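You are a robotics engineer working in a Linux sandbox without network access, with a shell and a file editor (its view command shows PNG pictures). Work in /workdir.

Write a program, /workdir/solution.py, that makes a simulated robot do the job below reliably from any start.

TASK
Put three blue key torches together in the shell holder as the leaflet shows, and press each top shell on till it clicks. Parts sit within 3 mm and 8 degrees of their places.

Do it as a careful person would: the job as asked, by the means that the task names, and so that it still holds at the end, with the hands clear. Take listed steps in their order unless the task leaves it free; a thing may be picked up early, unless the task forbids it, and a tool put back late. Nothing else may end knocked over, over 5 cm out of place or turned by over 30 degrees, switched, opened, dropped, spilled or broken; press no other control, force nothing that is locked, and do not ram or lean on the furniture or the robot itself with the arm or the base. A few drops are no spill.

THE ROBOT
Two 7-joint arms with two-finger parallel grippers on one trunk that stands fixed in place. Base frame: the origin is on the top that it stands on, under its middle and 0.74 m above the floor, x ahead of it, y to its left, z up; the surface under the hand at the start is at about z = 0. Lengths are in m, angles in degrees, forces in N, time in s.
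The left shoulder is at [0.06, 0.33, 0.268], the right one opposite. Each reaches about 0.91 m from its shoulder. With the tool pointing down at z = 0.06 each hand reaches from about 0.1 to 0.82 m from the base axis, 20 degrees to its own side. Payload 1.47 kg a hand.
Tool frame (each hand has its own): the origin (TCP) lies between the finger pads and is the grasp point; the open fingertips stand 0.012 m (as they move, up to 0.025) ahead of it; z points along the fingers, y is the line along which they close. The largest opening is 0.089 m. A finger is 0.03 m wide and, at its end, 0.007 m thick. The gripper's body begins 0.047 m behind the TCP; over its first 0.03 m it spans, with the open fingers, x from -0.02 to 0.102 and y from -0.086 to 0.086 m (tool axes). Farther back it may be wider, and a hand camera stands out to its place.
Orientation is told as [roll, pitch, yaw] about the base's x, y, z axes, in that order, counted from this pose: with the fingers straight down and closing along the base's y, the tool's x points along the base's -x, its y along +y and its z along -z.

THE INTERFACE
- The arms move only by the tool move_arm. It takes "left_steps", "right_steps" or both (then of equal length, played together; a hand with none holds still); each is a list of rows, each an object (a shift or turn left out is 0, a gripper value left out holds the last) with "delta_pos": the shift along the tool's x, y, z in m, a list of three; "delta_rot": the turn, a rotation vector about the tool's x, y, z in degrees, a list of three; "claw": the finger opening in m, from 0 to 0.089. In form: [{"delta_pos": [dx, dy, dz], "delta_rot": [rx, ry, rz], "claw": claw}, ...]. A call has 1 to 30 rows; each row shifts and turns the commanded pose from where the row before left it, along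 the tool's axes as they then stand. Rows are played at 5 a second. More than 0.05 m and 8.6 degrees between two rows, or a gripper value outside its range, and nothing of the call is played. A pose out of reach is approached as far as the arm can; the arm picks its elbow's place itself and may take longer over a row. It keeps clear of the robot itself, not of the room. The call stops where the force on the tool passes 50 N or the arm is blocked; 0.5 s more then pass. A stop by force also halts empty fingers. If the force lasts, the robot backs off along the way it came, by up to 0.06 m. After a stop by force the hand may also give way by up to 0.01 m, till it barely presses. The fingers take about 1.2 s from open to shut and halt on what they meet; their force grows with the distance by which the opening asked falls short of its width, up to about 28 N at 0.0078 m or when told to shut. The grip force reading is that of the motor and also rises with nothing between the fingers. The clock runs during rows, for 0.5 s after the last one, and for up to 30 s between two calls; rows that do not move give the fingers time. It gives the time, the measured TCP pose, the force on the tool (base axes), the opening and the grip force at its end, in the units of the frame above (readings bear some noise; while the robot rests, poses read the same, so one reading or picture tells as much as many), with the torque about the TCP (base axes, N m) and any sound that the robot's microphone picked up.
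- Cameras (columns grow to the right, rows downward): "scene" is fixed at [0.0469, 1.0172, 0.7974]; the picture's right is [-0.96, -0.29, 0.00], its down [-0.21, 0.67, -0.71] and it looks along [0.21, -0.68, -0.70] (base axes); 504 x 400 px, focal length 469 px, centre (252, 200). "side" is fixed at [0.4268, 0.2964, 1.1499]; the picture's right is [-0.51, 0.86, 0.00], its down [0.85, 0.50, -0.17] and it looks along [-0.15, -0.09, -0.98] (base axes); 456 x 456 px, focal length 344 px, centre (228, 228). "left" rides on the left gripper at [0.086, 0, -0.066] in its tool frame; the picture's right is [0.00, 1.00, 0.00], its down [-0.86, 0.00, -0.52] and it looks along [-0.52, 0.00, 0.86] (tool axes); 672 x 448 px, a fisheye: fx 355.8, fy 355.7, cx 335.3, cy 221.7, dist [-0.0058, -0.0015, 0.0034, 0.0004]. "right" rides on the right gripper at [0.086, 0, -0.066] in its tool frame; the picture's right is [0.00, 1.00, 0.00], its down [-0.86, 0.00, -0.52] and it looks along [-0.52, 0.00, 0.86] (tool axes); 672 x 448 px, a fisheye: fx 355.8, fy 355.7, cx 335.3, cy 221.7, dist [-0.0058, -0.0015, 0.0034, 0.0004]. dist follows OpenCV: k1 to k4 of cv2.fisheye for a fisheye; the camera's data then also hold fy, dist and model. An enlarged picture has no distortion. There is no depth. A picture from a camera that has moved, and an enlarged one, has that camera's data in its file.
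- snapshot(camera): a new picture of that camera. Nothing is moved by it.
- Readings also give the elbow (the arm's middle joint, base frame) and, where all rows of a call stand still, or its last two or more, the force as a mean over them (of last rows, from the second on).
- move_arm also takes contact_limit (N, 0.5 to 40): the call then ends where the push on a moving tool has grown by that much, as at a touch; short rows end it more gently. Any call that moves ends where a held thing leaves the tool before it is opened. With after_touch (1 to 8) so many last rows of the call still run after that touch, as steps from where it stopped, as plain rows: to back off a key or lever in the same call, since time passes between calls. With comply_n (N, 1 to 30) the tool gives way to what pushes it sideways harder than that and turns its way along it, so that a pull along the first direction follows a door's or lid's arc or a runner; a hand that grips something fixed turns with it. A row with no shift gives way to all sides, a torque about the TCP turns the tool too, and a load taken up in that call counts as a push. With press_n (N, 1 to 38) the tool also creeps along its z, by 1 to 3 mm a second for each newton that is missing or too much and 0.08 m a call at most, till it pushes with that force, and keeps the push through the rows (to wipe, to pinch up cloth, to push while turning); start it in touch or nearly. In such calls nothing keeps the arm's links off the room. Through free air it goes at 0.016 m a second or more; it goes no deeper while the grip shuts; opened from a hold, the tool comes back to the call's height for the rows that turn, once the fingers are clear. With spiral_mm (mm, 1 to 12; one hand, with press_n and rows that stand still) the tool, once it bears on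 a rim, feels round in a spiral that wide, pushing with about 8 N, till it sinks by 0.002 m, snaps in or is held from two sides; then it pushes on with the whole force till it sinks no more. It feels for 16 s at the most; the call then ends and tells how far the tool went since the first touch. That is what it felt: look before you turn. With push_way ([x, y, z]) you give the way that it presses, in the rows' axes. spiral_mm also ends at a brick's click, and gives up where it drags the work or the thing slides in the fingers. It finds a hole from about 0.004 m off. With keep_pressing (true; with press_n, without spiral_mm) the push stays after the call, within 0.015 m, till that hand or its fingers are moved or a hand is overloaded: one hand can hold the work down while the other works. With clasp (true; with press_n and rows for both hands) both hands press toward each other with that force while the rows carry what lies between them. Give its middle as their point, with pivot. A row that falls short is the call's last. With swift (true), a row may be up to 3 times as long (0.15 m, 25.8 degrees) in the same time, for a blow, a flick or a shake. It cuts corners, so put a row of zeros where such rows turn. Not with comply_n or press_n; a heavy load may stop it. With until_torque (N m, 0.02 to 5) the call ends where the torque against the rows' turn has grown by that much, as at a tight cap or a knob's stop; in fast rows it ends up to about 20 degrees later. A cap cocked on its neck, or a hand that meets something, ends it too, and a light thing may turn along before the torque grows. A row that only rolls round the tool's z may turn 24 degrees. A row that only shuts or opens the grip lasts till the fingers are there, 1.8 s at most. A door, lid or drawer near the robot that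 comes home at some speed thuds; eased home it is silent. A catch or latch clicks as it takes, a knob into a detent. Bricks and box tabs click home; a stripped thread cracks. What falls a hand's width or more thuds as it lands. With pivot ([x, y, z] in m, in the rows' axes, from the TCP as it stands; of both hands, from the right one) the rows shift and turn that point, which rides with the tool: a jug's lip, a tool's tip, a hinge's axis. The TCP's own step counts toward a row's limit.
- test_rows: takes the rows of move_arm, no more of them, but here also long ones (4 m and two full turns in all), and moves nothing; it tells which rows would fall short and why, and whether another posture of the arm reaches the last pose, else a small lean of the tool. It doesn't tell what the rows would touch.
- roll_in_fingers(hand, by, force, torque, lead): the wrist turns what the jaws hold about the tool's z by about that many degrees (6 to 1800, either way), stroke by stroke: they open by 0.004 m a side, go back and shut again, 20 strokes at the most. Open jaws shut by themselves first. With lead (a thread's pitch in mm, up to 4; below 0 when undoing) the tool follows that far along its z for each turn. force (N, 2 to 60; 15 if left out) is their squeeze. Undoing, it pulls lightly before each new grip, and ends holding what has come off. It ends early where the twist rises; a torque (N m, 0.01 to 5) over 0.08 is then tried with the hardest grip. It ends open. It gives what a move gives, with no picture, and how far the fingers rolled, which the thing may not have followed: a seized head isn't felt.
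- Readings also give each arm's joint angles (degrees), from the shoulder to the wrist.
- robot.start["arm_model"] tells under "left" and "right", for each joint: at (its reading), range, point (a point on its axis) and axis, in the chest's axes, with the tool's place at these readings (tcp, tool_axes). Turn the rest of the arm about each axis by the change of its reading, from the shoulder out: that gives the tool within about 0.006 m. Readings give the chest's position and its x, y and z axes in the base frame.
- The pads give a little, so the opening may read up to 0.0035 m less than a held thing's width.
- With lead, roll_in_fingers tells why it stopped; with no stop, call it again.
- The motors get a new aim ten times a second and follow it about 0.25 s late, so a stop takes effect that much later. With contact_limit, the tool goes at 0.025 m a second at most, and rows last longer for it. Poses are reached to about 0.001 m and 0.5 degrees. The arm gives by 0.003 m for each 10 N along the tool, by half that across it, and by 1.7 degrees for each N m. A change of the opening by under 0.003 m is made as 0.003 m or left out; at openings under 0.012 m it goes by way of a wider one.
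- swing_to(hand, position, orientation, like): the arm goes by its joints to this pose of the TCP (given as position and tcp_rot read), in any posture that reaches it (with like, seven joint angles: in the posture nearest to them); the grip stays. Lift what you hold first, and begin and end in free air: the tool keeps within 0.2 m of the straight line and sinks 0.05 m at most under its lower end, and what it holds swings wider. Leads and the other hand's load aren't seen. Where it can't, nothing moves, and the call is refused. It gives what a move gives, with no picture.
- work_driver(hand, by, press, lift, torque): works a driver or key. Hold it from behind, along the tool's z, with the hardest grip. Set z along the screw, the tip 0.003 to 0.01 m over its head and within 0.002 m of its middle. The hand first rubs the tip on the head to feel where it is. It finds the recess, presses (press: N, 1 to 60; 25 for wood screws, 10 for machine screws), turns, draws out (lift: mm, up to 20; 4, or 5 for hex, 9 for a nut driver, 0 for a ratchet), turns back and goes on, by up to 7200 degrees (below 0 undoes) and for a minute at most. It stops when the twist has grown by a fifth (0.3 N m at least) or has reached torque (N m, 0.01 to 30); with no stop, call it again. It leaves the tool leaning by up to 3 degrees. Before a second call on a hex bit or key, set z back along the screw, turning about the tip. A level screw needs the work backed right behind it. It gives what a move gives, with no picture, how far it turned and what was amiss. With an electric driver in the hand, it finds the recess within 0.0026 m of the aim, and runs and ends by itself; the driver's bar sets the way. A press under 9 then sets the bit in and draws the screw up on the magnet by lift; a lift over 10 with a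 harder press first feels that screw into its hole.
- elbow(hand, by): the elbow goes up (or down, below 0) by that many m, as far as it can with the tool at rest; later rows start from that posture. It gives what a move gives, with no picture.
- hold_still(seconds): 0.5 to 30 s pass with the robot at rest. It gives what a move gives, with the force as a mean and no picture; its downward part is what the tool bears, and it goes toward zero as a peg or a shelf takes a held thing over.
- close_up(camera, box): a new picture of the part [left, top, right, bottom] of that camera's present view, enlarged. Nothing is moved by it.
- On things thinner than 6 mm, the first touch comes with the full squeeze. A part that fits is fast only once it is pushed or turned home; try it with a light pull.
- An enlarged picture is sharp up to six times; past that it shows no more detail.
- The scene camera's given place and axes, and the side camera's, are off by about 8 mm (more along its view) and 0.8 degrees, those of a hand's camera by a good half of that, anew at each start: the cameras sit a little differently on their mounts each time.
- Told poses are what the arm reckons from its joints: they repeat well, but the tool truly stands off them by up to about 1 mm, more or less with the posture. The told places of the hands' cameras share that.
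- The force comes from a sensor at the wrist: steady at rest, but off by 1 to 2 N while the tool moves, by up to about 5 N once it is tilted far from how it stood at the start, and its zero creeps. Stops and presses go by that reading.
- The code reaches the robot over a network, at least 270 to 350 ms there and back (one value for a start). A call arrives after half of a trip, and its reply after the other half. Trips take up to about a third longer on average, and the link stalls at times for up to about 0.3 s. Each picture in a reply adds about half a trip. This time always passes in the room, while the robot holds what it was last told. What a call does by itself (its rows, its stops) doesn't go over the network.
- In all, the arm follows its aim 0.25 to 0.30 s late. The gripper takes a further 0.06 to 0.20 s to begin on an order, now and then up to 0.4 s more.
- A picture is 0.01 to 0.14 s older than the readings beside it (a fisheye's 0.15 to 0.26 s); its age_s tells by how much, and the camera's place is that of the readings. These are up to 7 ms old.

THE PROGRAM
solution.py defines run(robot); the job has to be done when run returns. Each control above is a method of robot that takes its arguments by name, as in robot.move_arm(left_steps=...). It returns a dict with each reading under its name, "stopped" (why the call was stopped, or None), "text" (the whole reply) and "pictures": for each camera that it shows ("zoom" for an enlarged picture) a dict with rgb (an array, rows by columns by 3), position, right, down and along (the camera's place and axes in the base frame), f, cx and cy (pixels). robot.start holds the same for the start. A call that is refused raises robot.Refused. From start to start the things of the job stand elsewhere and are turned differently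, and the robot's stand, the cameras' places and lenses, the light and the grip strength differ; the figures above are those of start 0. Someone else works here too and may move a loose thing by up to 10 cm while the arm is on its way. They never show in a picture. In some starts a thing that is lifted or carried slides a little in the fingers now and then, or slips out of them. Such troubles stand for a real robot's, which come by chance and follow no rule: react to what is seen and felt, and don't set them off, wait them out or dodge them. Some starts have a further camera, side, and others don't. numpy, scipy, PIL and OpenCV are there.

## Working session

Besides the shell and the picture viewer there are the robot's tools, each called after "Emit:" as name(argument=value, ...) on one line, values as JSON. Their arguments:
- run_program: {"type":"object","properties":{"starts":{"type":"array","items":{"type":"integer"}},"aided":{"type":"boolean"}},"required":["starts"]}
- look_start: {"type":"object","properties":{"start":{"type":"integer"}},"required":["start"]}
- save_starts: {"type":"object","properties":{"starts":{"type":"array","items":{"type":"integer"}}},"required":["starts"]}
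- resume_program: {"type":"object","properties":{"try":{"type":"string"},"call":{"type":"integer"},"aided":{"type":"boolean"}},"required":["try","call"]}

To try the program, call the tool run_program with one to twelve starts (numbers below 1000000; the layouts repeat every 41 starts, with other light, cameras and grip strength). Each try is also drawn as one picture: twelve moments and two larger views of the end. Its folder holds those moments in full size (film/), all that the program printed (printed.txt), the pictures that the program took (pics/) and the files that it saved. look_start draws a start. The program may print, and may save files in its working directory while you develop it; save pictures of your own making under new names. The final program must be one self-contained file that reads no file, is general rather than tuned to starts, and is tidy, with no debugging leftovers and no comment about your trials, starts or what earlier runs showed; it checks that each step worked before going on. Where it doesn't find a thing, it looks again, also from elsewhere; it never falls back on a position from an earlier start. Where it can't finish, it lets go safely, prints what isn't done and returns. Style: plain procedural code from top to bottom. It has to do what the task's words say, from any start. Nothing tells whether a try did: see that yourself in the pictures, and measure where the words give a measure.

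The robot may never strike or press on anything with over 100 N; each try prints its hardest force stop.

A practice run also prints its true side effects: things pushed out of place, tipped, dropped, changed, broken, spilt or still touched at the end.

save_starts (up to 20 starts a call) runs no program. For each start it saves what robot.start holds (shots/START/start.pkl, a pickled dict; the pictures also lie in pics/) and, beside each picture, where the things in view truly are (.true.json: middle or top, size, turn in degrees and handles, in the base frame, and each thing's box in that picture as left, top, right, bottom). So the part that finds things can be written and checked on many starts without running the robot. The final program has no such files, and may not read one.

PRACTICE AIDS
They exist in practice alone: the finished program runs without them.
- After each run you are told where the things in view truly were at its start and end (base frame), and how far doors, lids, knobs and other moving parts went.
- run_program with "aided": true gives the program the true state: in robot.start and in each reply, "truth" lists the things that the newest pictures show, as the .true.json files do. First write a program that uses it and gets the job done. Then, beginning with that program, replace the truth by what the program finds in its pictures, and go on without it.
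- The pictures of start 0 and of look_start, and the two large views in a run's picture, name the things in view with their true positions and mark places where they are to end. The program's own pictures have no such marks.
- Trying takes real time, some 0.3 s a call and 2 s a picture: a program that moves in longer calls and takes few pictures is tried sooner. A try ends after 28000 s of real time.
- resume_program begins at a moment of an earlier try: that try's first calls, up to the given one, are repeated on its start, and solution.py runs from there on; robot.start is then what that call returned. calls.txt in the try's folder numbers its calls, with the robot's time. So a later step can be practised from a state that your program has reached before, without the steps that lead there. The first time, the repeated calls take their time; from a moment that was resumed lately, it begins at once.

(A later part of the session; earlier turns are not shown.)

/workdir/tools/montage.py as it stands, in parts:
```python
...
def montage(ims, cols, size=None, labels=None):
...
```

View /workdir/v/m.png

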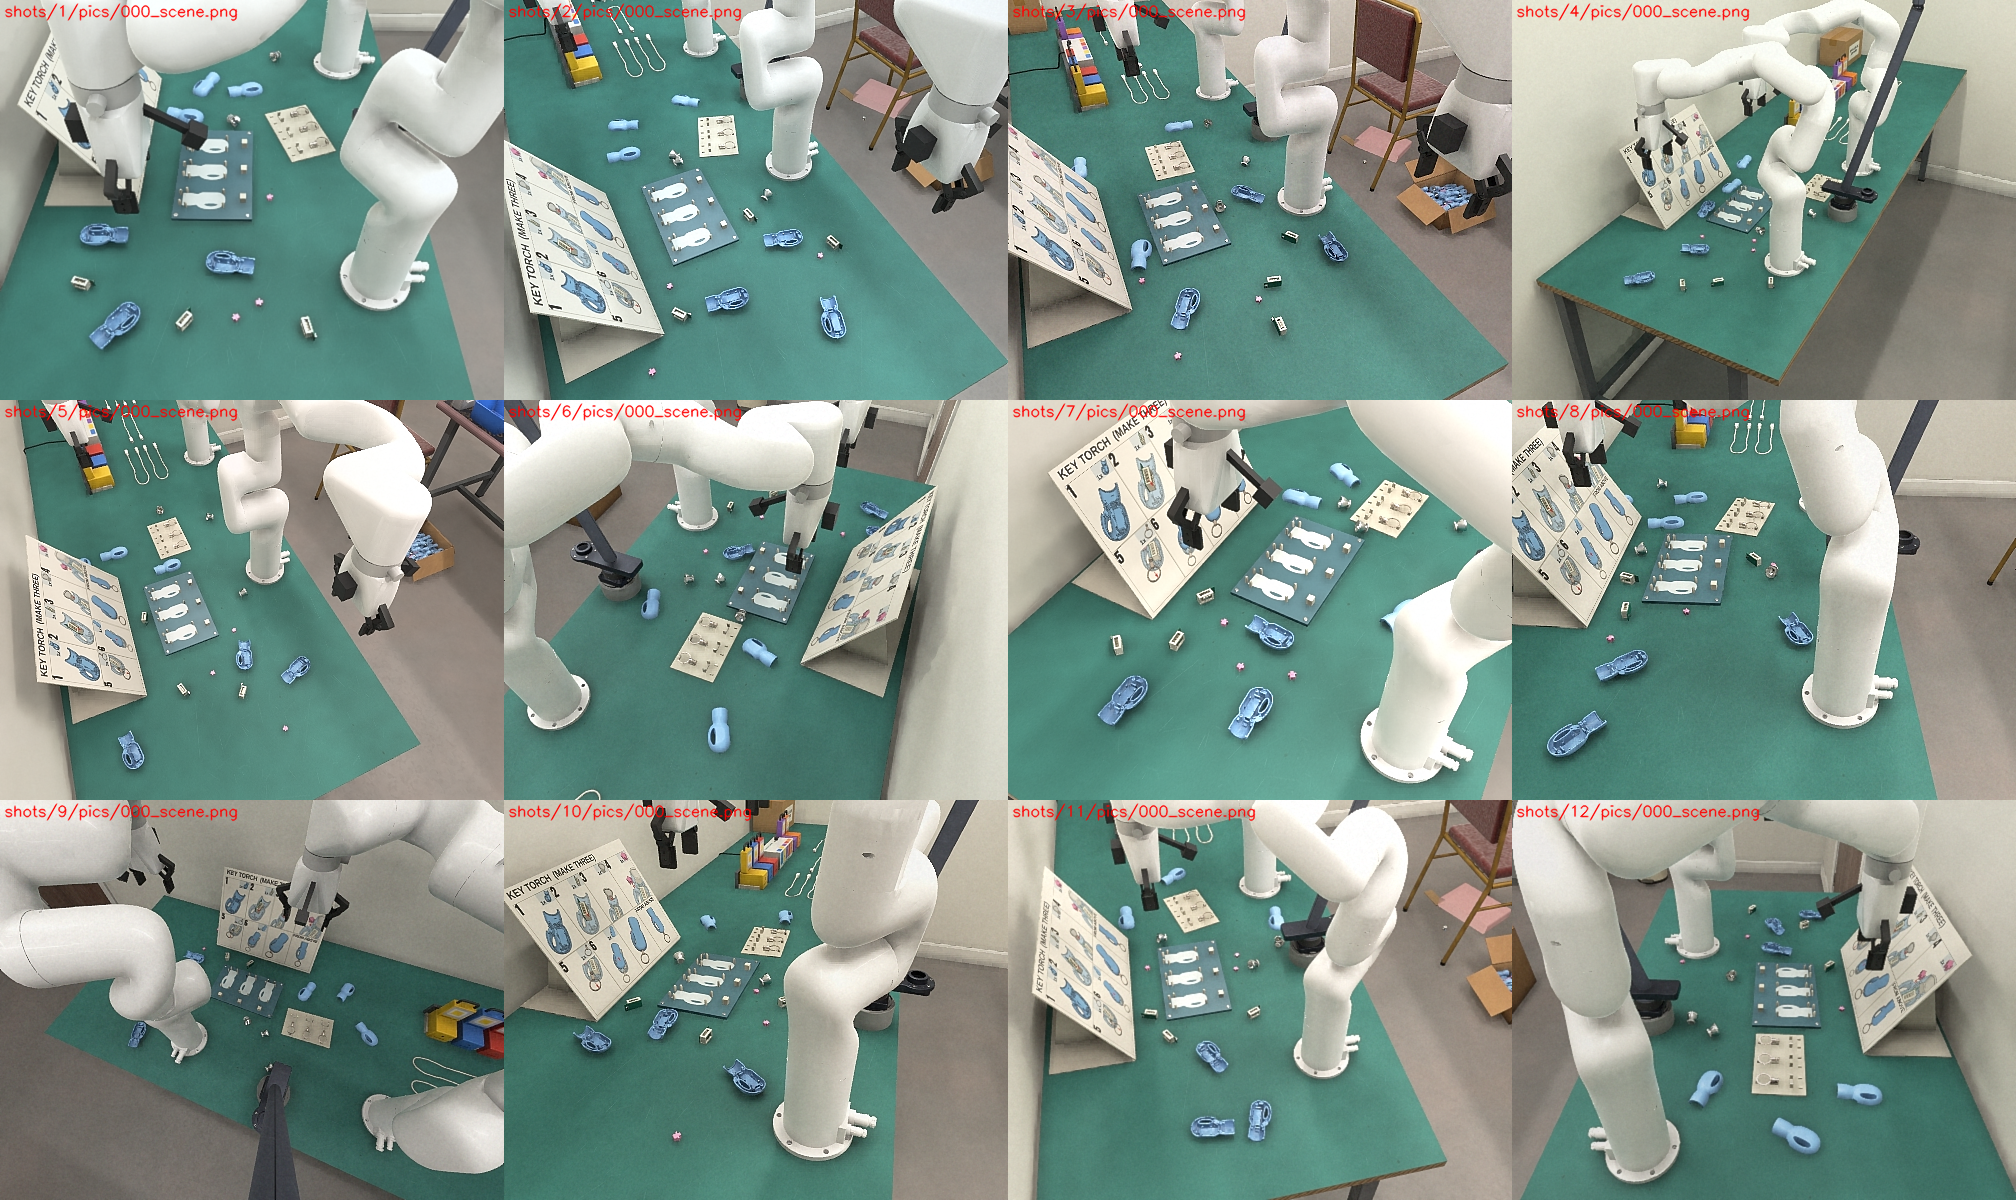

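```bash
cd /workdir; cat > tools/base.py <<'E'
import numpy as np, cv2, pickle, time
from scipy.spatial.transform import Rotation as Rot
R0=np.diag([-1.,1,-1])
def rot_of(rpy): return Rot.from_euler('xyz',rpy,degrees=True).as_matrix()@R0
def rpy_of(R): return Rot.from_matrix(R@R0).as_euler('xyz',degrees=True)
def Rz(a): return Rot.from_euler('z',a,degrees=True).as_matrix()
def Ry(a): return Rot.from_euler('y',a,degrees=True).as_matrix()
def Rx(a): return Rot.from_euler('x',a,degrees=True).as_matrix()
S={}
def pose(h): return np.array(S['r'][h+'_position']), rot_of(S['r'][h+'_tcp_rot'])
def rows_between(p0,R0_,p1,R1,step=0.045,ang=8.0,claw=None,nmin=1):
    rv=Rot.from_matrix(R0_.T@R1).as_rotvec()
    n=max(nmin,int(np.ceil(np.linalg.norm(p1-p0)/step)),int(np.ceil(np.degrees(np.linalg.norm(rv))/ang)))
    rows=[];R=R0_
    for i in range(n):
        r={'delta_pos':(R.T@(p1-p0)/n).tolist(),'delta_rot':np.degrees(rv/n).tolist()}
        if claw is not None: r['claw']=claw
        rows.append(r);R=R@Rot.from_rotvec(rv/n).as_matrix()
    return rows
def go(robot,h,p,R,claw=None,step=0.045,**kw):
    p0,Ra=pose(h)
    rows=rows_between(p0,Ra,np.array(p,float),R,step=step,claw=claw)
    for i in range(0,len(rows),30):
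        S['r']=robot.move_arm(**{h+'_steps':rows[i:i+30]},**kw)
    print('go',h,np.round(p,4),np.round(rpy_of(R),1),'->',S['r'][h+'_position'],S['r'][h+'_tcp_rot'],S['r']['stopped'],list(S['r'].get('pictures',{})),S['r']['time'])
    return S['r']
CAMP=np.array([0.086,0,-0.066]); CAMA=np.array([-0.5173,0,0.8558])
def view_pose(target,dist,R):
    return np.array(target)-dist*(R@CAMA)-R@CAMP
E
cat tools/base.py - > solution.py <<'E'
def run(robot):
    S['r']=robot.start
    print(robot.start.get('truth'))
    r=go(robot,'left',[0.386,0.55,0.33],rot_of([0,0,0]))
    print(r['text']); print(r.keys())
    # leaflet
    R=rot_of([0,-15,0])
    go(robot,'right',[0.42,0.22,0.25],R)
    r=robot.snapshot(camera='right'); print(r['text'])
    for box in ([150,100,350,260],[330,100,530,260],[150,240,350,400],[330,240,530,400]):
        r=robot.close_up(camera='right',box=box); print(r['text'], {k:v if k!='rgb' else v.shape for k,v in r['pictures']['zoom'].items()})
E
```

```text
(no output)
```

Emit:
run_program(starts=[0], aided=true)

```text
start 0: the program ran to its end; ended at 5 s after 7 calls; force stops 0; side effects: none; picture: runs/002_start0/film.png
truly, at the start (base frame, m): bottom shell middle [0.299, 0.538, 0.01], turned 149.0 degrees; cell module middle [0.462, 0.151, 0.009], turned 101.0 degrees; lamp reflector middle [0.245, 0.347, 0.012], turned -34.0 degrees; large button middle [0.395, 0.118, 0.004], turned 59.0 degrees; swivel ring middle [0.268, 0.071, 0.013], turned 0.0 degrees; bottom shell middle [0.493, 0.687, 0.01], turned -55.0 degrees; cell module middle [0.174, 0.293, 0.009], turned 59.0 degrees; lamp reflector middle [0.161, 0.054, 0.012], turned 130.0 degrees; large button middle [0.161, 0.561, 0.004], turned 88.0 degrees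; swivel ring middle [0.268, 0.015, 0.013], turned 0.0 degrees; bottom shell middle [0.421, 0.503, 0.01], turned 121.0 degrees; cell module middle [0.113, 0.612, 0.009], turned 93.0 degrees; lamp reflector middle [0.451, -0.147, 0.012], turned 31.0 degrees; large button middle [0.148, 0.477, 0.004], turned -86.0 degrees; swivel ring middle [0.268, -0.041, 0.013], turned 0.0 degrees; top shell middle [0.179, 0.201, 0.008], turned -159.0 degrees
truly, at the end (base frame, m): bottom shell middle [0.299, 0.538, 0.01], turned 149.0 degrees; cell module middle [0.462, 0.151, 0.009], turned 101.0 degrees; lamp reflector middle [0.245, 0.347, 0.012], turned -34.0 degrees; large button middle [0.395, 0.118, 0.004], turned 59.0 degrees; swivel ring middle [0.268, 0.071, 0.013], turned 0.0 degrees; bottom shell middle [0.493, 0.687, 0.01], turned -55.0 degrees; cell module middle [0.174, 0.293, 0.009], turned 59.0 degrees; lamp reflector middle [0.161, 0.054, 0.012], turned 130.0 degrees; large button middle [0.161, 0.561, 0.004], turned 88.0 degrees; swivel ring middle [0.268, 0.015, 0.013], turned 0.0 degrees; bottom shell middle [0.421, 0.503, 0.01], turned 121.0 degrees; cell module middle [0.113, 0.612, 0.009], turned 93.0 degrees; lamp reflector middle [0.451, -0.147, 0.012], turned 31.0 degrees; large button middle [0.148, 0.477, 0.004], turned -86.0 degrees; swivel ring middle [0.268, -0.041, 0.013], turned 0.0 degrees; top shell middle [0.179, 0.201, 0.008], turned -159.0 degrees
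sition: [0.3862, 0.5503, 0.3298]
left_tcp_rot: [-0.1, 0.0, 0.0]
left_contact_force: [-0.1, 0.2, 0.0]
left_torque: [-0.02, -0.01, 0.01]
left_finger_gap: 0.0888
left_grasp_force: 0.2
left_joint angles: [-36.5, -16.5, 2.1, 117.2, 0.7, 79.4, 145.4]
left_elbow: [0.035, 0.309, 0.564]
right_position: [0.3904, 0.0293, 0.3131]
right_tcp_rot: [0.1, 0.0, 0.0]
right_contact_force: [0.0, 0.0, 0.0]
right_torque: [0.01, 0.01, 0.0]
right_finger_gap: 0.0888
right_grasp_force: 0.0
right_joint angles: [41.2, 1.6, 6.3, 101.1, -0.2, 77.2, -132.5]
right_elbow: [0.1019, -0.286, 0.5592]
left joints allow a turn about the tool's z of: [360.0, -30.0]
chest position: [0.0, -0.0, 0.2679]
chest axes: [[1.0, 0.0, 0.0], [0.0, 1.0, 0.0], [0.0, 0.0, 1.0]]
dict_keys(['stopped', 'text', 'time', 'left_position', 'left_tcp_rot', 'left_contact_force', 'left_torque', 'left_finger_gap', 'left_grasp_force', 'left_joint angles', 'left_elbow', 'right_position', 'right_tcp_rot', 'right_contact_force', 'right_torque', 'right_finger_gap', 'right_grasp_force', 'right_joint angles', 'right_elbow', "left joints allow a turn about the tool's z of", 'chest position', 'chest axes', 'truth', 'pictures'])
go right [0.42 0.22 0.25] [  0. -15.   0.] -> [0.4209, 0.2201, 0.2495] [-0.1, -14.9, -0.1] None [] 2.8
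taken
2.93 times; it has an f, cx and cy of its own {'position': array([0.3204, 0.2198, 0.291 ]), 'right': array([0.0017, 1.    , 0.0016]), 'down': array([ 0.6932, -0.0024,  0.7207]), 'along': array([ 7.208e-01, -1.000e-04, -6.932e-01]), 'f': 1041.7, 'cx': 627.2, 'cy': 479.9, 'age_s': 0.219, 'rgb': (672, 672, 3)}
2.88 times; it has an f, cx and cy of its own {'position': array([0.3204, 0.2198, 0.2911]), 'right': array([0.0017, 1.    , 0.0016]), 'down': array([ 0.6932, -0.0023,  0.7207]), 'along': array([ 0.7207, -0.    , -0.6932]), 'f': 1024.6, 'cx': 15.9, 'cy': 479.1, 'age_s': 0.192, 'rgb': (672, 672, 3)}
2.76 times; it has an f, cx and cy of its own {'position': array([0.3204, 0.2198, 0.2911]), 'right': array([0.0017, 1.    , 0.0016]), 'down': array([ 0.6932, -0.0024,  0.7207]), 'along': array([ 7.207e-01, -1.000e-04, -6.932e-01]), 'f': 983.7, 'cx': 627.5, 'cy': 8.4, 'age_s': 0.189, 'rgb': (672, 672, 3)}
2.72 times; it has an f, cx and cy of its own {'position': array([0.3204, 0.2198, 0.291 ]), 'right': array([0.0018, 1.    , 0.0016]), 'down': array([ 0.6933, -0.0024,  0.7207]), 'along': array([ 7.207e-01, -2.000e-04, -6.933e-01]), 'f': 966.1, 'cx': 15.8, 'cy': 10.6, 'age_s': 0.196, 'rgb': (672, 672, 3)}
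```

```bash
cd /workdir; ls -R runs/002_start0 | head -80; cat runs/002_start0/calls.txt; head -c 1500 runs/002_start0/printed.txt
```

```text
runs/002_start0:
calls.txt
film
film.png
pics
printed.txt
solution.py

runs/002_start0/film:
00_0s.png
01_0s.png
02_0s.png
03_0s.png
04_0s.png
05_0s.png
06_5s.png
07_5s.png
08_5s.png
09_5s.png
10_5s.png
11_5s.png

runs/002_start0/pics:
000_left.json
000_left.png
000_right.json
000_right.png
000_scene.json
000_scene.png
000_side.json
000_side.png
003_right.json
003_right.png
004_zoom.json
004_zoom.png
005_zoom.json
005_zoom.png
006_zoom.json
006_zoom.png
007_zoom.json
007_zoom.png
1 0.9 s move_arm
2 2.8 s move_arm
3 3.0 s snapshot
4 3.5 s close_up
5 3.9 s close_up
6 4.3 s close_up
7 4.8 s close_up
[{'name': 'bottom shell', 'centre': [0.299, 0.538, 0.01], 'size': [0.088, 0.044, 0.019], 'yaw': 149.0, 'tilt': 0, 'foot_top_z': [0.0, 0.019]}, {'name': 'cell module', 'centre': [0.462, 0.151, 0.009], 'size': [0.038, 0.018, 0.018], 'yaw': 101.0, 'tilt': 0, 'foot_top_z': [0.0, 0.018]}, {'name': 'lamp reflector', 'centre': [0.245, 0.347, 0.012], 'size': [0.022, 0.028, 0.028], 'yaw': -34.0, 'tilt': 15, 'foot_top_z': [-0.005, 0.029]}, {'name': 'large button', 'centre': [0.395, 0.118, 0.004], 'size': [0.013, 0.012, 0.008], 'yaw': 59.0, 'tilt': 0, 'foot_top_z': [0.0, 0.008]}, {'name': 'swivel ring', 'centre': [0.268, 0.071, 0.013], 'size': [0.047, 0.03, 0.008], 'yaw': 0.0, 'tilt': 0, 'foot_top_z': [0.009, 0.017]}, {'name': 'bottom shell', 'centre': [0.493, 0.687, 0.01], 'size': [0.088, 0.044, 0.019], 'yaw': -55.0, 'tilt': 0, 'foot_top_z': [0.0, 0.019]}, {'name': 'cell module', 'centre': [0.174, 0.293, 0.009], 'size': [0.038, 0.018, 0.018], 'yaw': 59.0, 'tilt': 0, 'foot_top_z': [0.0, 0.018]}, {'name': 'lamp reflector', 'centre': [0.161, 0.054,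 0.012], 'size': [0.022, 0.028, 0.028], 'yaw': 130.0, 'tilt': 15, 'foot_top_z': [-0.005, 0.029]}, {'name': 'large button', 'centre': [0.161, 0.561, 0.004], 'size': [0.013, 0.012, 0.008], 'yaw': 88.0, 'tilt': 0, 'foot_top_z': [0.0, 0.008]}, {'name': 'swivel ring', 'centre': [0.268, 0.015, 0.013], 'size': [0.047, 0.03, 0.008], 'yaw': 0.0, 'tilt': 0, 'foot_top_z': [0.009, 0.017]}, {'name': 'bottom shell', 'centre': [0.421, 0.503, 0.01], 'size': [0.
```

```bash
cd /workdir; python3 - <<'E'
import cv2,numpy as np
ims=[cv2.rotate(cv2.imread(f'runs/002_start0/pics/00{i}_zoom.png'),cv2.ROTATE_180) for i in (7,6,5,4)]
cv2.imwrite('v/m.png',np.vstack([np.hstack(ims[:2]),np.hstack(ims[2:])]))
cv2.imwrite('v/a.png',cv2.resize(cv2.rotate(cv2.imread(f'runs/002_start0/pics/003_right.png'),cv2.ROTATE_180),None,fx=1.6,fy=1.6))
E
```

```text
(no output)
```

View /workdir/v/m.png

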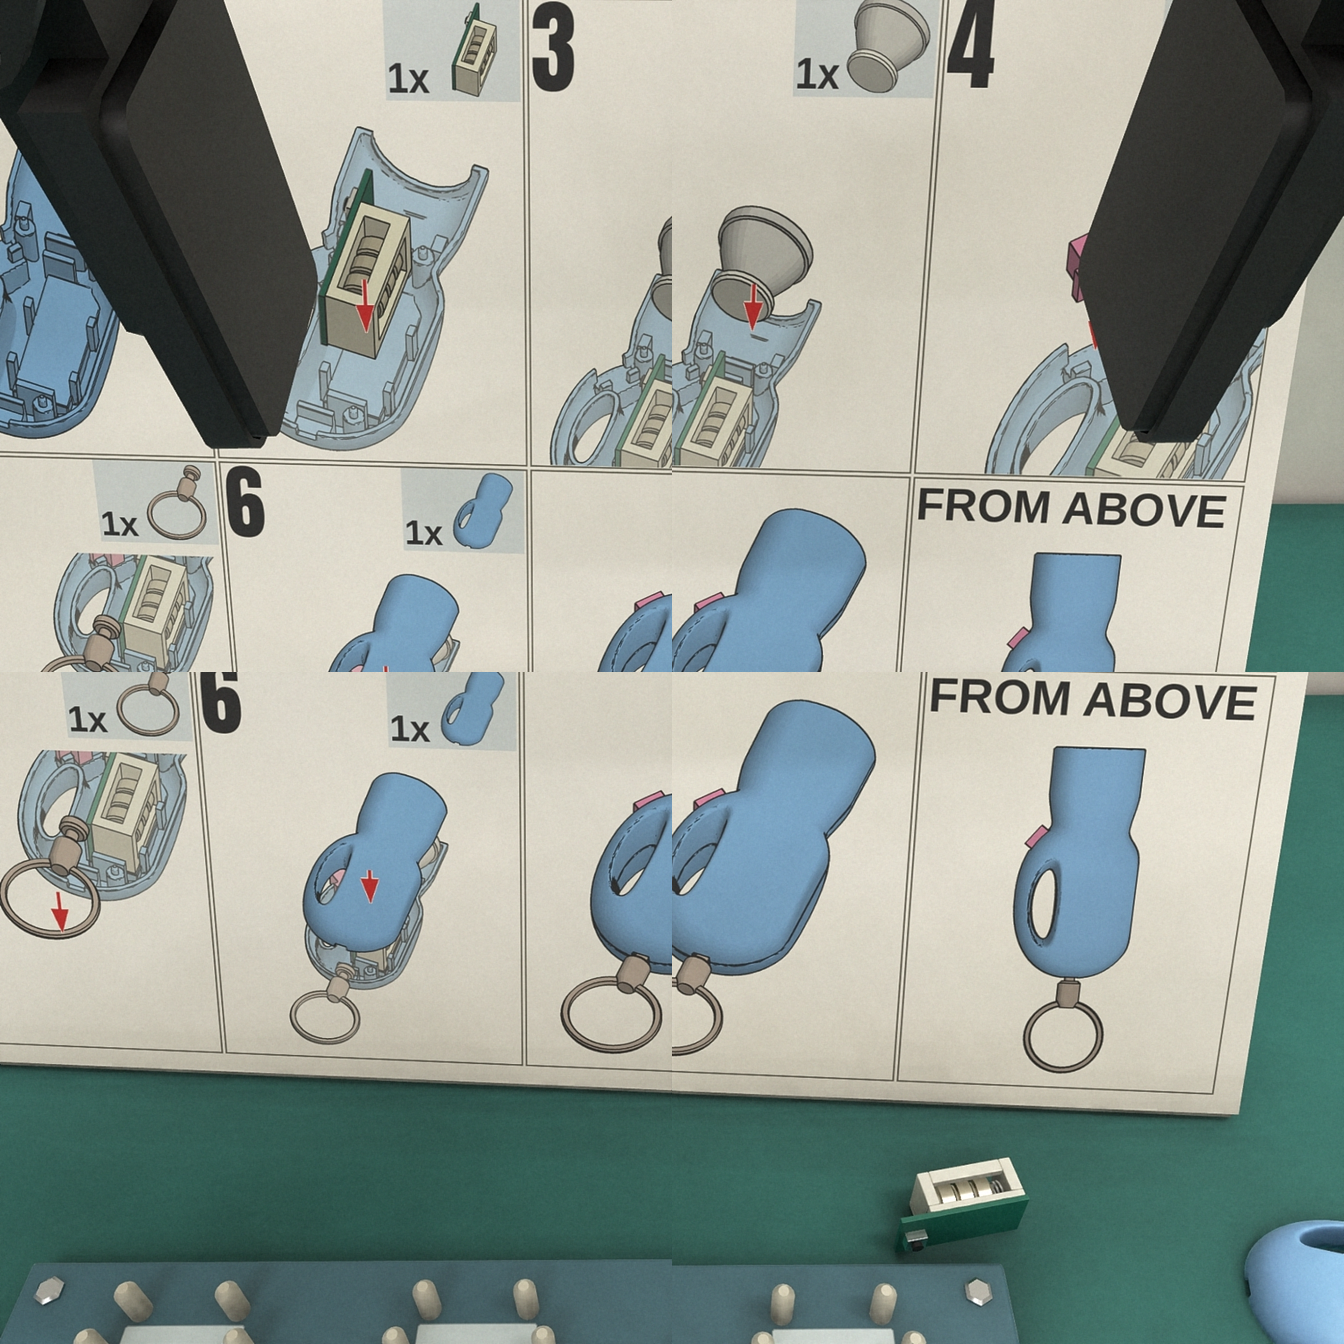

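View /workdir/v/a.png

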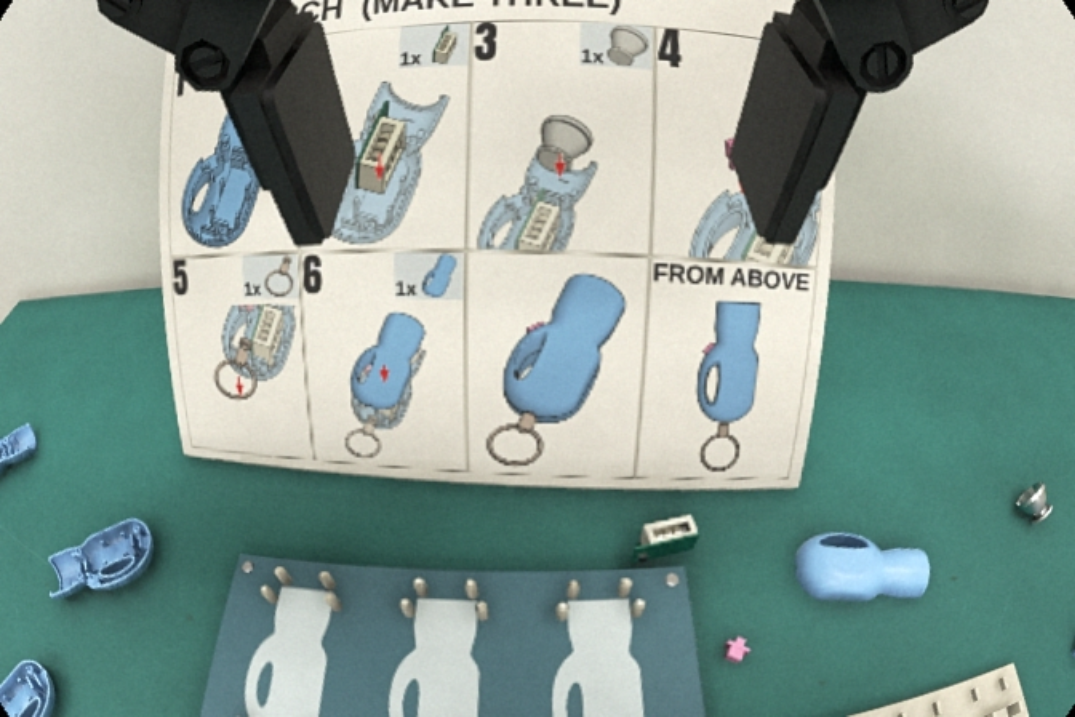

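```bash
cd /workdir; cat >> tools/base.py <<'E'
def project(cam,P):
    P=np.atleast_2d(P)-cam['position']
    x,y,z=P@np.array(cam['right']),P@np.array(cam['down']),P@np.array(cam['along'])
    if cam.get('model')=='fisheye':
        r=np.hypot(x,y)+1e-12; t=np.arctan2(r,z); k=cam['dist']
        td=t*(1+k[0]*t**2+k[1]*t**4+k[2]*t**6+k[3]*t**8)
        return np.stack([cam['cx']+cam['f']*td*x/r,cam['cy']+cam['fy']*td*y/r],-1)
    return np.stack([cam['cx']+cam['f']*x/z,cam['cy']+cam['f']*y/z],-1)
def handcam(robot,h):
    c=dict(robot.start['pictures'][h]) if h in robot.start.get('pictures',{}) else dict(f=355.8,fy=355.7,cx=335.3,cy=221.7,dist=[-0.0058, -0.0015, 0.0034, 0.0004],model='fisheye')
    p,R=pose(h)
    c.update(position=p+R@CAMP,along=R@CAMA,right=R@np.array([0,1.,0]),down=R@np.array([-0.8558,0,-0.5173]))
    return c
def zoom(robot,h,P,rad):
    c=handcam(robot,h); u,v=project(c,np.array(P,float))[0]
    k=max(20,355.8*rad/np.linalg.norm(np.array(P)-c['position']))
    box=[int(max(0,u-k)),int(max(0,v-k)),int(min(672,u+k)),int(min(448,v+k))]
    r=robot.close_up(camera=h,box=box); print('zoom',np.round(P,3),box,r['text'])
    return r['pictures']['zoom']
E
cat tools/base.py - > solution.py <<'E'
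def run(robot):
    S['r']=robot.start
    go(robot,'right',[0.39,-0.1,0.33],rot_of([0,0,0]))
    # leaflet
    R=rot_of([0,-30,0])
    go(robot,'left',[0.42,0.27,0.28],R)
    robot.snapshot(camera='left')
    for box in ([170,150,300,280],[260,150,390,280],[350,150,480,280],[440,150,570,280]):
        robot.close_up(camera='left',box=box)
    R=rot_of([0,31,0])
    for P,rad in (([0.36,0.275,0.01],0.08),([0.36,0.275,0.01],0.13),([0.421,0.503,0.01],0.05),([0.299,0.538,0.01],0.05),([0.245,0.347,0.012],0.025),([0.161,0.561,0.004],0.015)):
        go(robot,'left',view_pose(P,0.22,R),R)
        zoom(robot,'left',P,rad)
    go(robot,'left',[0.386,0.55,0.33],rot_of([0,0,0]))
    for P,rad in (([0.268,0.015,0.013],0.04),([0.268,0.015,0.013],0.10),([0.395,0.118,0.004],0.015),([0.462,0.151,0.009],0.025),([0.451,-0.147,0.012],0.025)):
        go(robot,'right',view_pose(P,0.22,R),R)
        zoom(robot,'right',P,rad)
    R=rot_of([0,0,0])
    for P,rad in (([0.268,0.015,0.013],0.04),([0.395,0.118,0.004],0.015),([0.35,0.19,0.01],0.08),([0.451,-0.147,0.012],0.025)):
        go(robot,'right',view_pose(P,0.2,R),R)
        zoom(robot,'right',P,rad)
E
```

```text
(no output)
```

Emit:
run_program(starts=[0], aided=true)

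```text
start 0: the program ran to its end; ended at 44 s after 38 calls; force stops 0; side effects: none; picture: runs/003_start0/film.png
truly, at the start (base frame, m): bottom shell middle [0.299, 0.538, 0.01], turned 149.0 degrees; cell module middle [0.462, 0.151, 0.009], turned 101.0 degrees; lamp reflector middle [0.245, 0.347, 0.012], turned -34.0 degrees; large button middle [0.395, 0.118, 0.004], turned 59.0 degrees; swivel ring middle [0.268, 0.071, 0.013], turned 0.0 degrees; bottom shell middle [0.493, 0.687, 0.01], turned -55.0 degrees; cell module middle [0.174, 0.293, 0.009], turned 59.0 degrees; lamp reflector middle [0.161, 0.054, 0.012], turned 130.0 degrees; large button middle [0.161, 0.561, 0.004], turned 88.0 degrees; swivel ring middle [0.268, 0.015, 0.013], turned 0.0 degrees; bottom shell middle [0.421, 0.503, 0.01], turned 121.0 degrees; cell module middle [0.113, 0.612, 0.009], turned 93.0 degrees; lamp reflector middle [0.451, -0.147, 0.012], turned 31.0 degrees; large button middle [0.148, 0.477, 0.004], turned -86.0 degrees; swivel ring middle [0.268, -0.041, 0.013], turned 0.0 degrees; top shell middle [0.179, 0.201, 0.008], turned -159.0 degrees
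truly, at the end (base frame, m): bottom shell middle [0.299, 0.538, 0.01], turned 149.0 degrees; cell module middle [0.462, 0.151, 0.009], turned 101.0 degrees; lamp reflector middle [0.245, 0.347, 0.012], turned -34.0 degrees; large button middle [0.395, 0.118, 0.004], turned 59.0 degrees; swivel ring middle [0.268, 0.071, 0.013], turned 0.0 degrees; bottom shell middle [0.493, 0.687, 0.01], turned -55.0 degrees; cell module middle [0.174, 0.293, 0.009], turned 59.0 degrees; lamp reflector middle [0.161, 0.054, 0.012], turned 130.0 degrees; large button middle [0.161, 0.561, 0.004], turned 88.0 degrees; swivel ring middle [0.268, 0.015, 0.013], turned 0.0 degrees; bottom shell middle [0.421, 0.503, 0.01], turned 121.0 degrees; cell module middle [0.113, 0.612, 0.009], turned 93.0 degrees; lamp reflector middle [0.451, -0.147, 0.012], turned 31.0 degrees; large button middle [0.148, 0.477, 0.004], turned -86.0 degrees; swivel ring middle [0.268, -0.041, 0.013], turned 0.0 degrees; top shell middle [0.179, 0.201, 0.008], turned -159.0 degrees
5, 303] 4.03 times; it has an f, cx and cy of its own
go left [0.3381 0.538  0.1291] [ 0. 31.  0.] -> [0.3375, 0.5382, 0.1295] [0.2, 30.8, 0.2] None [] 14.5
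zoom [0.299 0.538 0.01 ] [253, 141, 415, 302] 4.00 times; it has an f, cx and cy of its own
go left [0.2841 0.347  0.1311] [ 0. 31.  0.] -> [0.2839, 0.3468, 0.1317] [0.1, 30.9, 0.1] None [] 16.8
zoom [0.245 0.347 0.012] [295, 181, 375, 262] 7.05 times; it has an f, cx and cy of its own
go left [0.2001 0.561  0.1231] [ 0. 31.  0.] -> [0.2001, 0.5612, 0.1232] [-0.5, 31.1, -0.3] None [] 19.2
zoom [0.161 0.561 0.004] [312, 197, 360, 246] 7.05 times; it has an f, cx and cy of its own
go left [0.386 0.55  0.33 ] [0. 0. 0.] -> [0.3882, 0.5488, 0.3287] [0.4, 0.5, 0.2] None [] 21.9
go right [0.3071 0.015  0.1321] [ 0. 31.  0.] -> [0.3076, 0.0135, 0.1324] [-0.1, 30.9, 0.0] None [] 24.6
zoom [0.268 0.015 0.013] [273, 155, 402, 285] 5.04 times; it has an f, cx and cy of its own
go right [0.3071 0.015  0.1321] [ 0. 31.  0.] -> [0.3074, 0.0154, 0.1323] [-0.1, 30.9, -0.1] None [] 26.1
zoom [0.268 0.015 0.013] [173, 59, 496, 382] 1.78 times; it has an f, cx and cy of its own
go right [0.4341 0.118  0.1231] [ 0. 31.  0.] -> [0.4334, 0.1181, 0.1218] [0.2, 31.2, 0.2] None [] 28.3
zoom [0.395 0.118 0.004] [310, 199, 359, 247] 7.05 times; it has an f, cx and cy of its own
go right [0.5011 0.151  0.1281] [ 0. 31.  0.] -> [0.4712, 0.1354, 0.1254] [-0.1, 30.9, -0.1] None [] 30.2
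zoom [0.462 0.151 0.009] [320, 229, 401, 310] 7.05 times; it has an f, cx and cy of its own
go right [ 0.4901 -0.147   0.1311] [ 0. 31.  0.] -> [0.4888, -0.1468, 0.1316] [0.0, 30.9, 0.0] None [] 33.1
zoom [ 0.451 -0.147  0.012] [294, 183, 375, 263] 7.05 times; it has an f, cx and cy of its own
go right [0.2505 0.015  0.1182] [0. 0. 0.] -> [0.2506, 0.0149, 0.1196] [0.0, 0.2, 0.1] None [] 35.8
zoom [0.268 0.015 0.013] [264, 150, 406, 291] 4.61 times; it has an f, cx and cy of its own
go right [0.3775 0.118  0.1092] [0. 0. 0.] -> [0.3778, 0.1177, 0.1084] [0.2, 0.0, 0.1] None [] 38.6
zoom [0.395 0.118 0.004] [308, 195, 361, 248] 7.05 times; it has an f, cx and cy of its own
go right [0.3325 0.19   0.1152] [0. 0. 0.] -> [0.3342, 0.1906, 0.1157] [0.0, 0.0, -0.4] None [] 40.3
zoom [0.35 0.19 0.01] [191, 76, 477, 361] 2.08 times; it has an f, cx and cy of its own
go right [ 0.4335 -0.147   0.1172] [0. 0. 0.] -> [0.4342, -0.1467, 0.1166] [0.1, 0.0, 0.3] None [] 43.9
zoom [ 0.451 -0.147  0.012] [289, 176, 378, 265] 7.05 times; it has an f, cx and cy of its own
```

```bash
cd /workdir; cat > tools/zm.py <<'E'
import sys,glob,cv2,numpy as np
sys.path.insert(0,'tools'); from montage import montage
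run=sys.argv[1]; cols=int(sys.argv[2]); w=int(sys.argv[3]); ids=sys.argv[4:]
d=glob.glob(f'runs/{run}*')[0] if '/' not in run else run
fs=[]
for i in ids:
    if '-' in i:
        a,b=map(int,i.split('-')); fs+=[f for f in sorted(glob.glob(d+'/pics/*.png')) if a<=int(f.split('/')[-1].split('_')[0])<=b]
    else: fs+=sorted(glob.glob(d+f'/pics/{int(i):03d}_*.png'))
ims=[]
for f in fs:
    im=cv2.imread(f)
    if not('scene' in f or 'side' in f): im=cv2.rotate(im,cv2.ROTATE_180)
    h,ww=im.shape[:2]; m=max(h,ww); o=np.zeros((m,m,3),np.uint8); o[:h,:ww]=im; ims.append(o)
cv2.imwrite('v/m.png',montage(ims,cols,(w,w),[f.split('/')[-1][:-4] for f in fs]))
print([f.split('/')[-1] for f in fs])
E
ls runs/003_start0/pics | grep png | tr '\n' ' '; python3 tools/zm.py 003 3 600 3-7
```

```text
000_left.png 000_right.png 000_scene.png 000_side.png 003_left.png 004_zoom.png 005_zoom.png 007_zoom.png 008_zoom.png 010_zoom.png 012_zoom.png 015_zoom.png 017_zoom.png 020_zoom.png 022_zoom.png 026_zoom.png 028_zoom.png 031_zoom.png 033_zoom.png 035_zoom.png 038_zoom.png 041_zoom.png 043_zoom.png 046_zoom.png ['003_left.png', '004_zoom.png', '005_zoom.png', '007_zoom.png']
```

View /workdir/v/m.png

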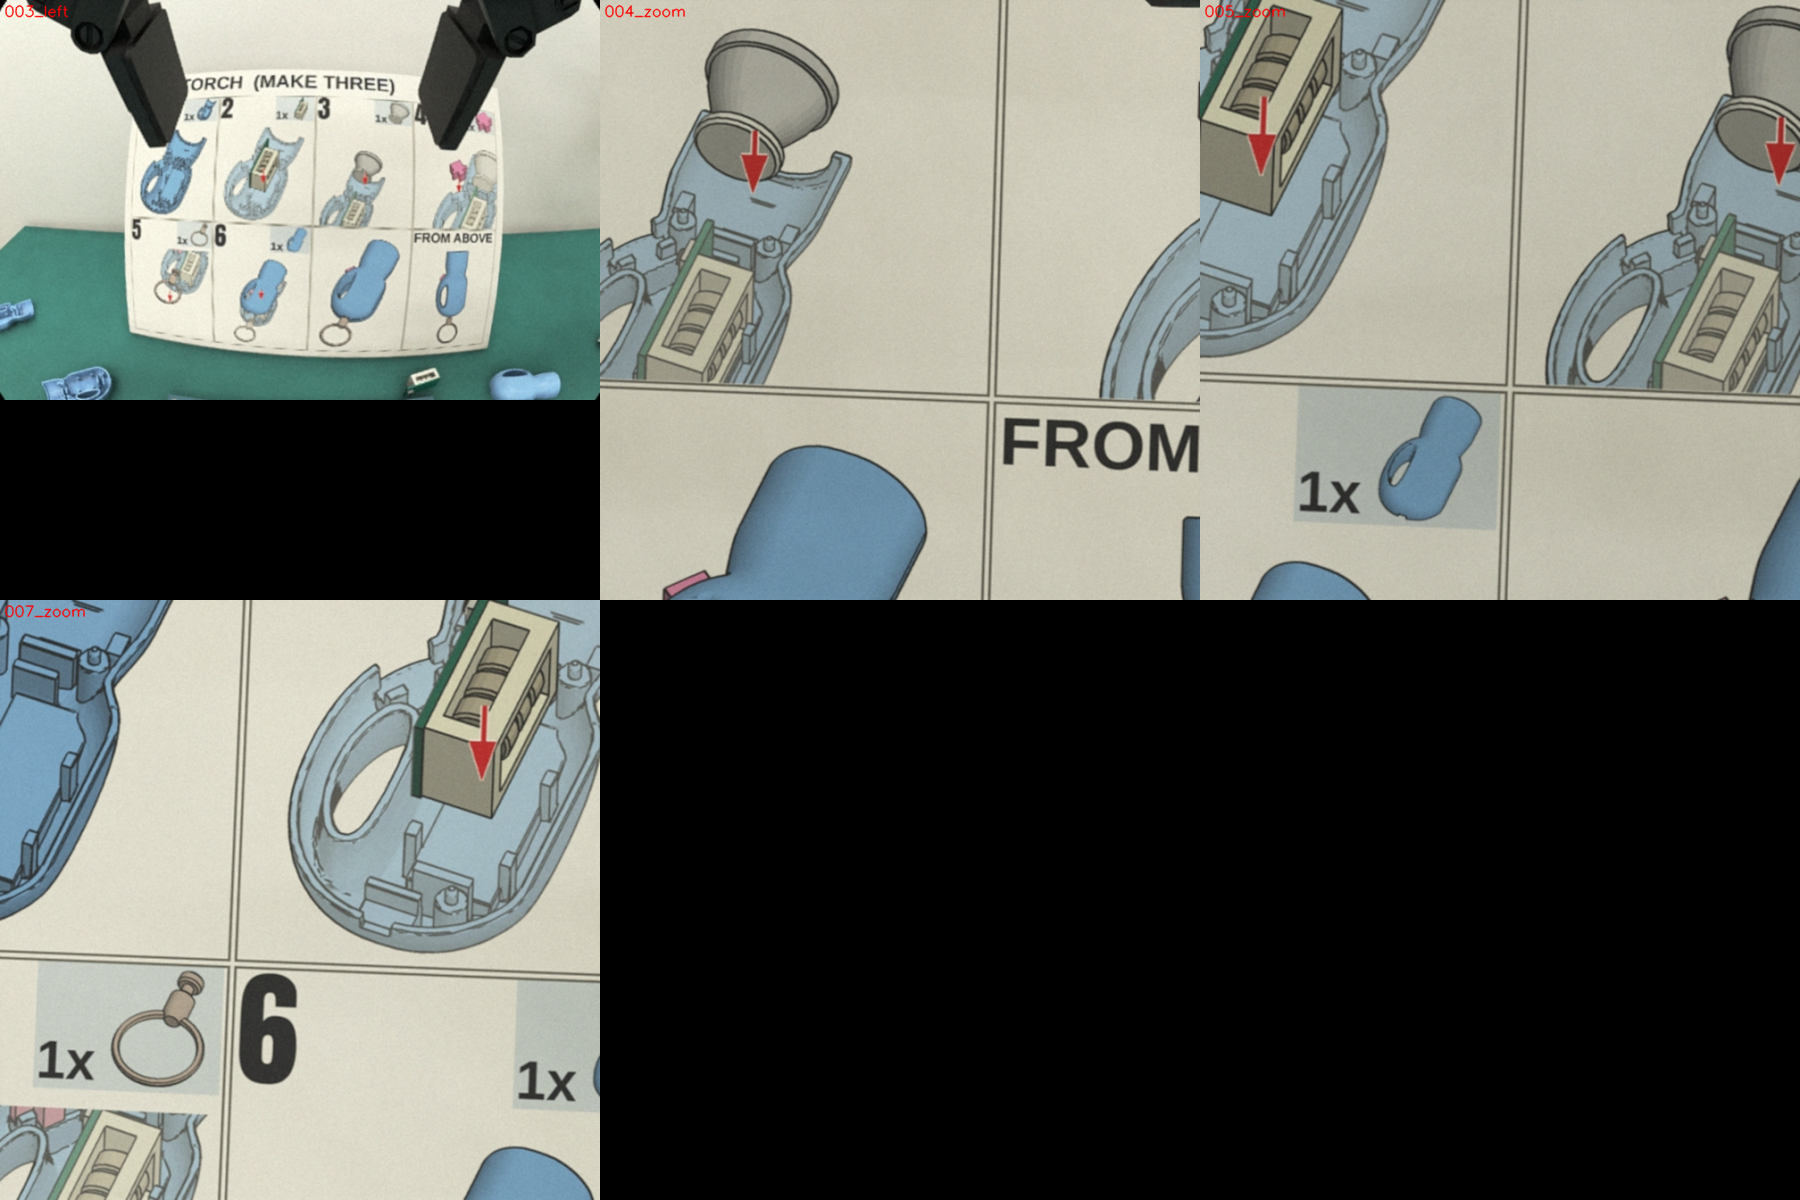

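```bash
cd /workdir; python3 tools/zm.py 003 3 672 10-22
```

```text
['010_zoom.png', '012_zoom.png', '015_zoom.png', '017_zoom.png', '020_zoom.png', '022_zoom.png']
```

View /workdir/v/m.png

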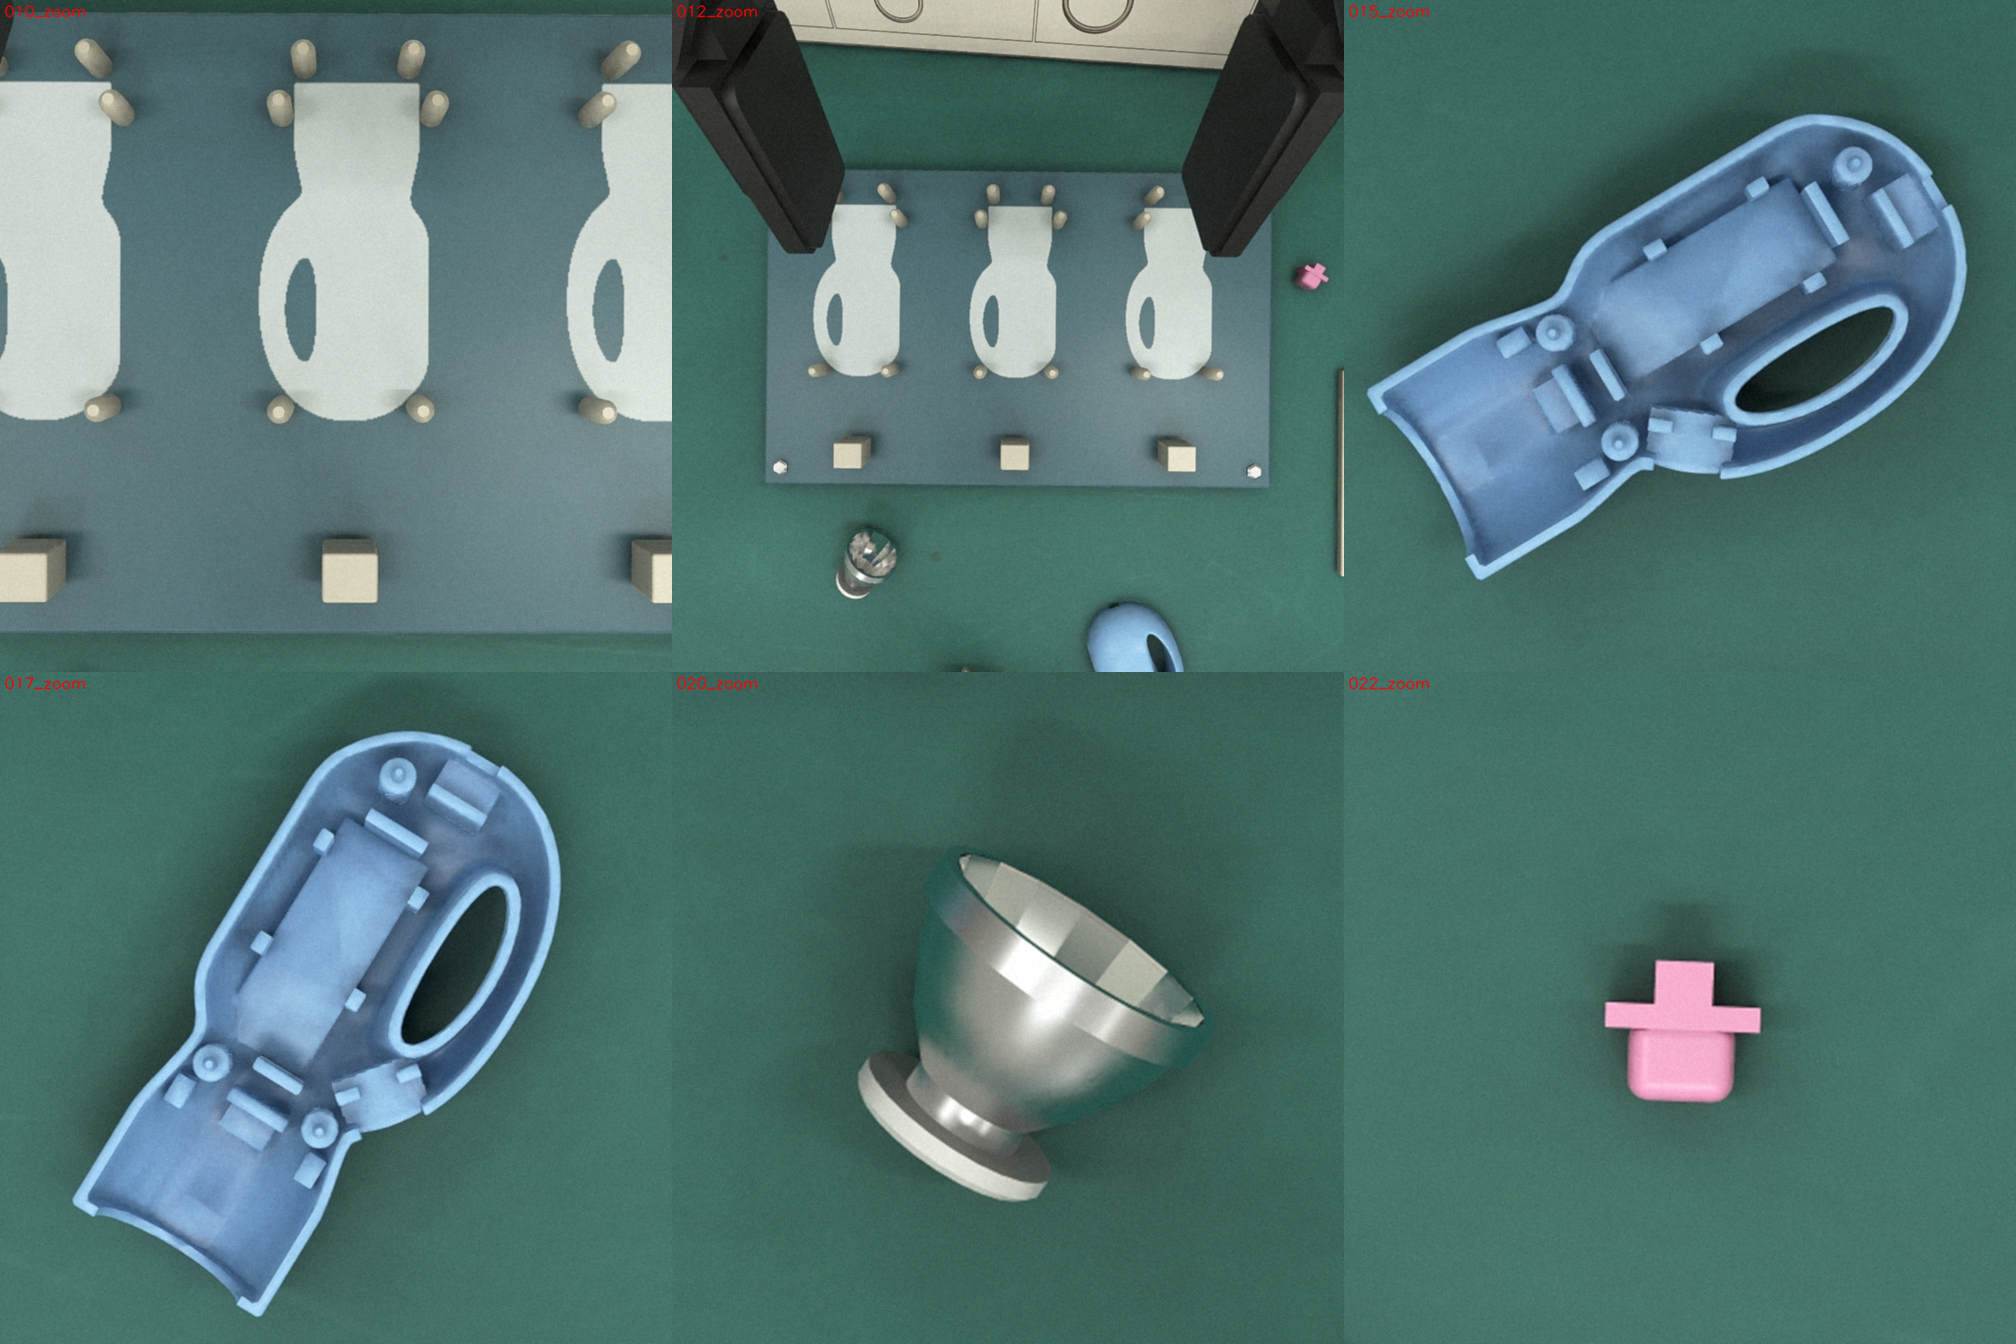

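```bash
cd /workdir; python3 tools/zm.py 003 4 500 8 26-46
```

```text
['008_zoom.png', '026_zoom.png', '028_zoom.png', '031_zoom.png', '033_zoom.png', '035_zoom.png', '038_zoom.png', '041_zoom.png', '043_zoom.png', '046_zoom.png']
```

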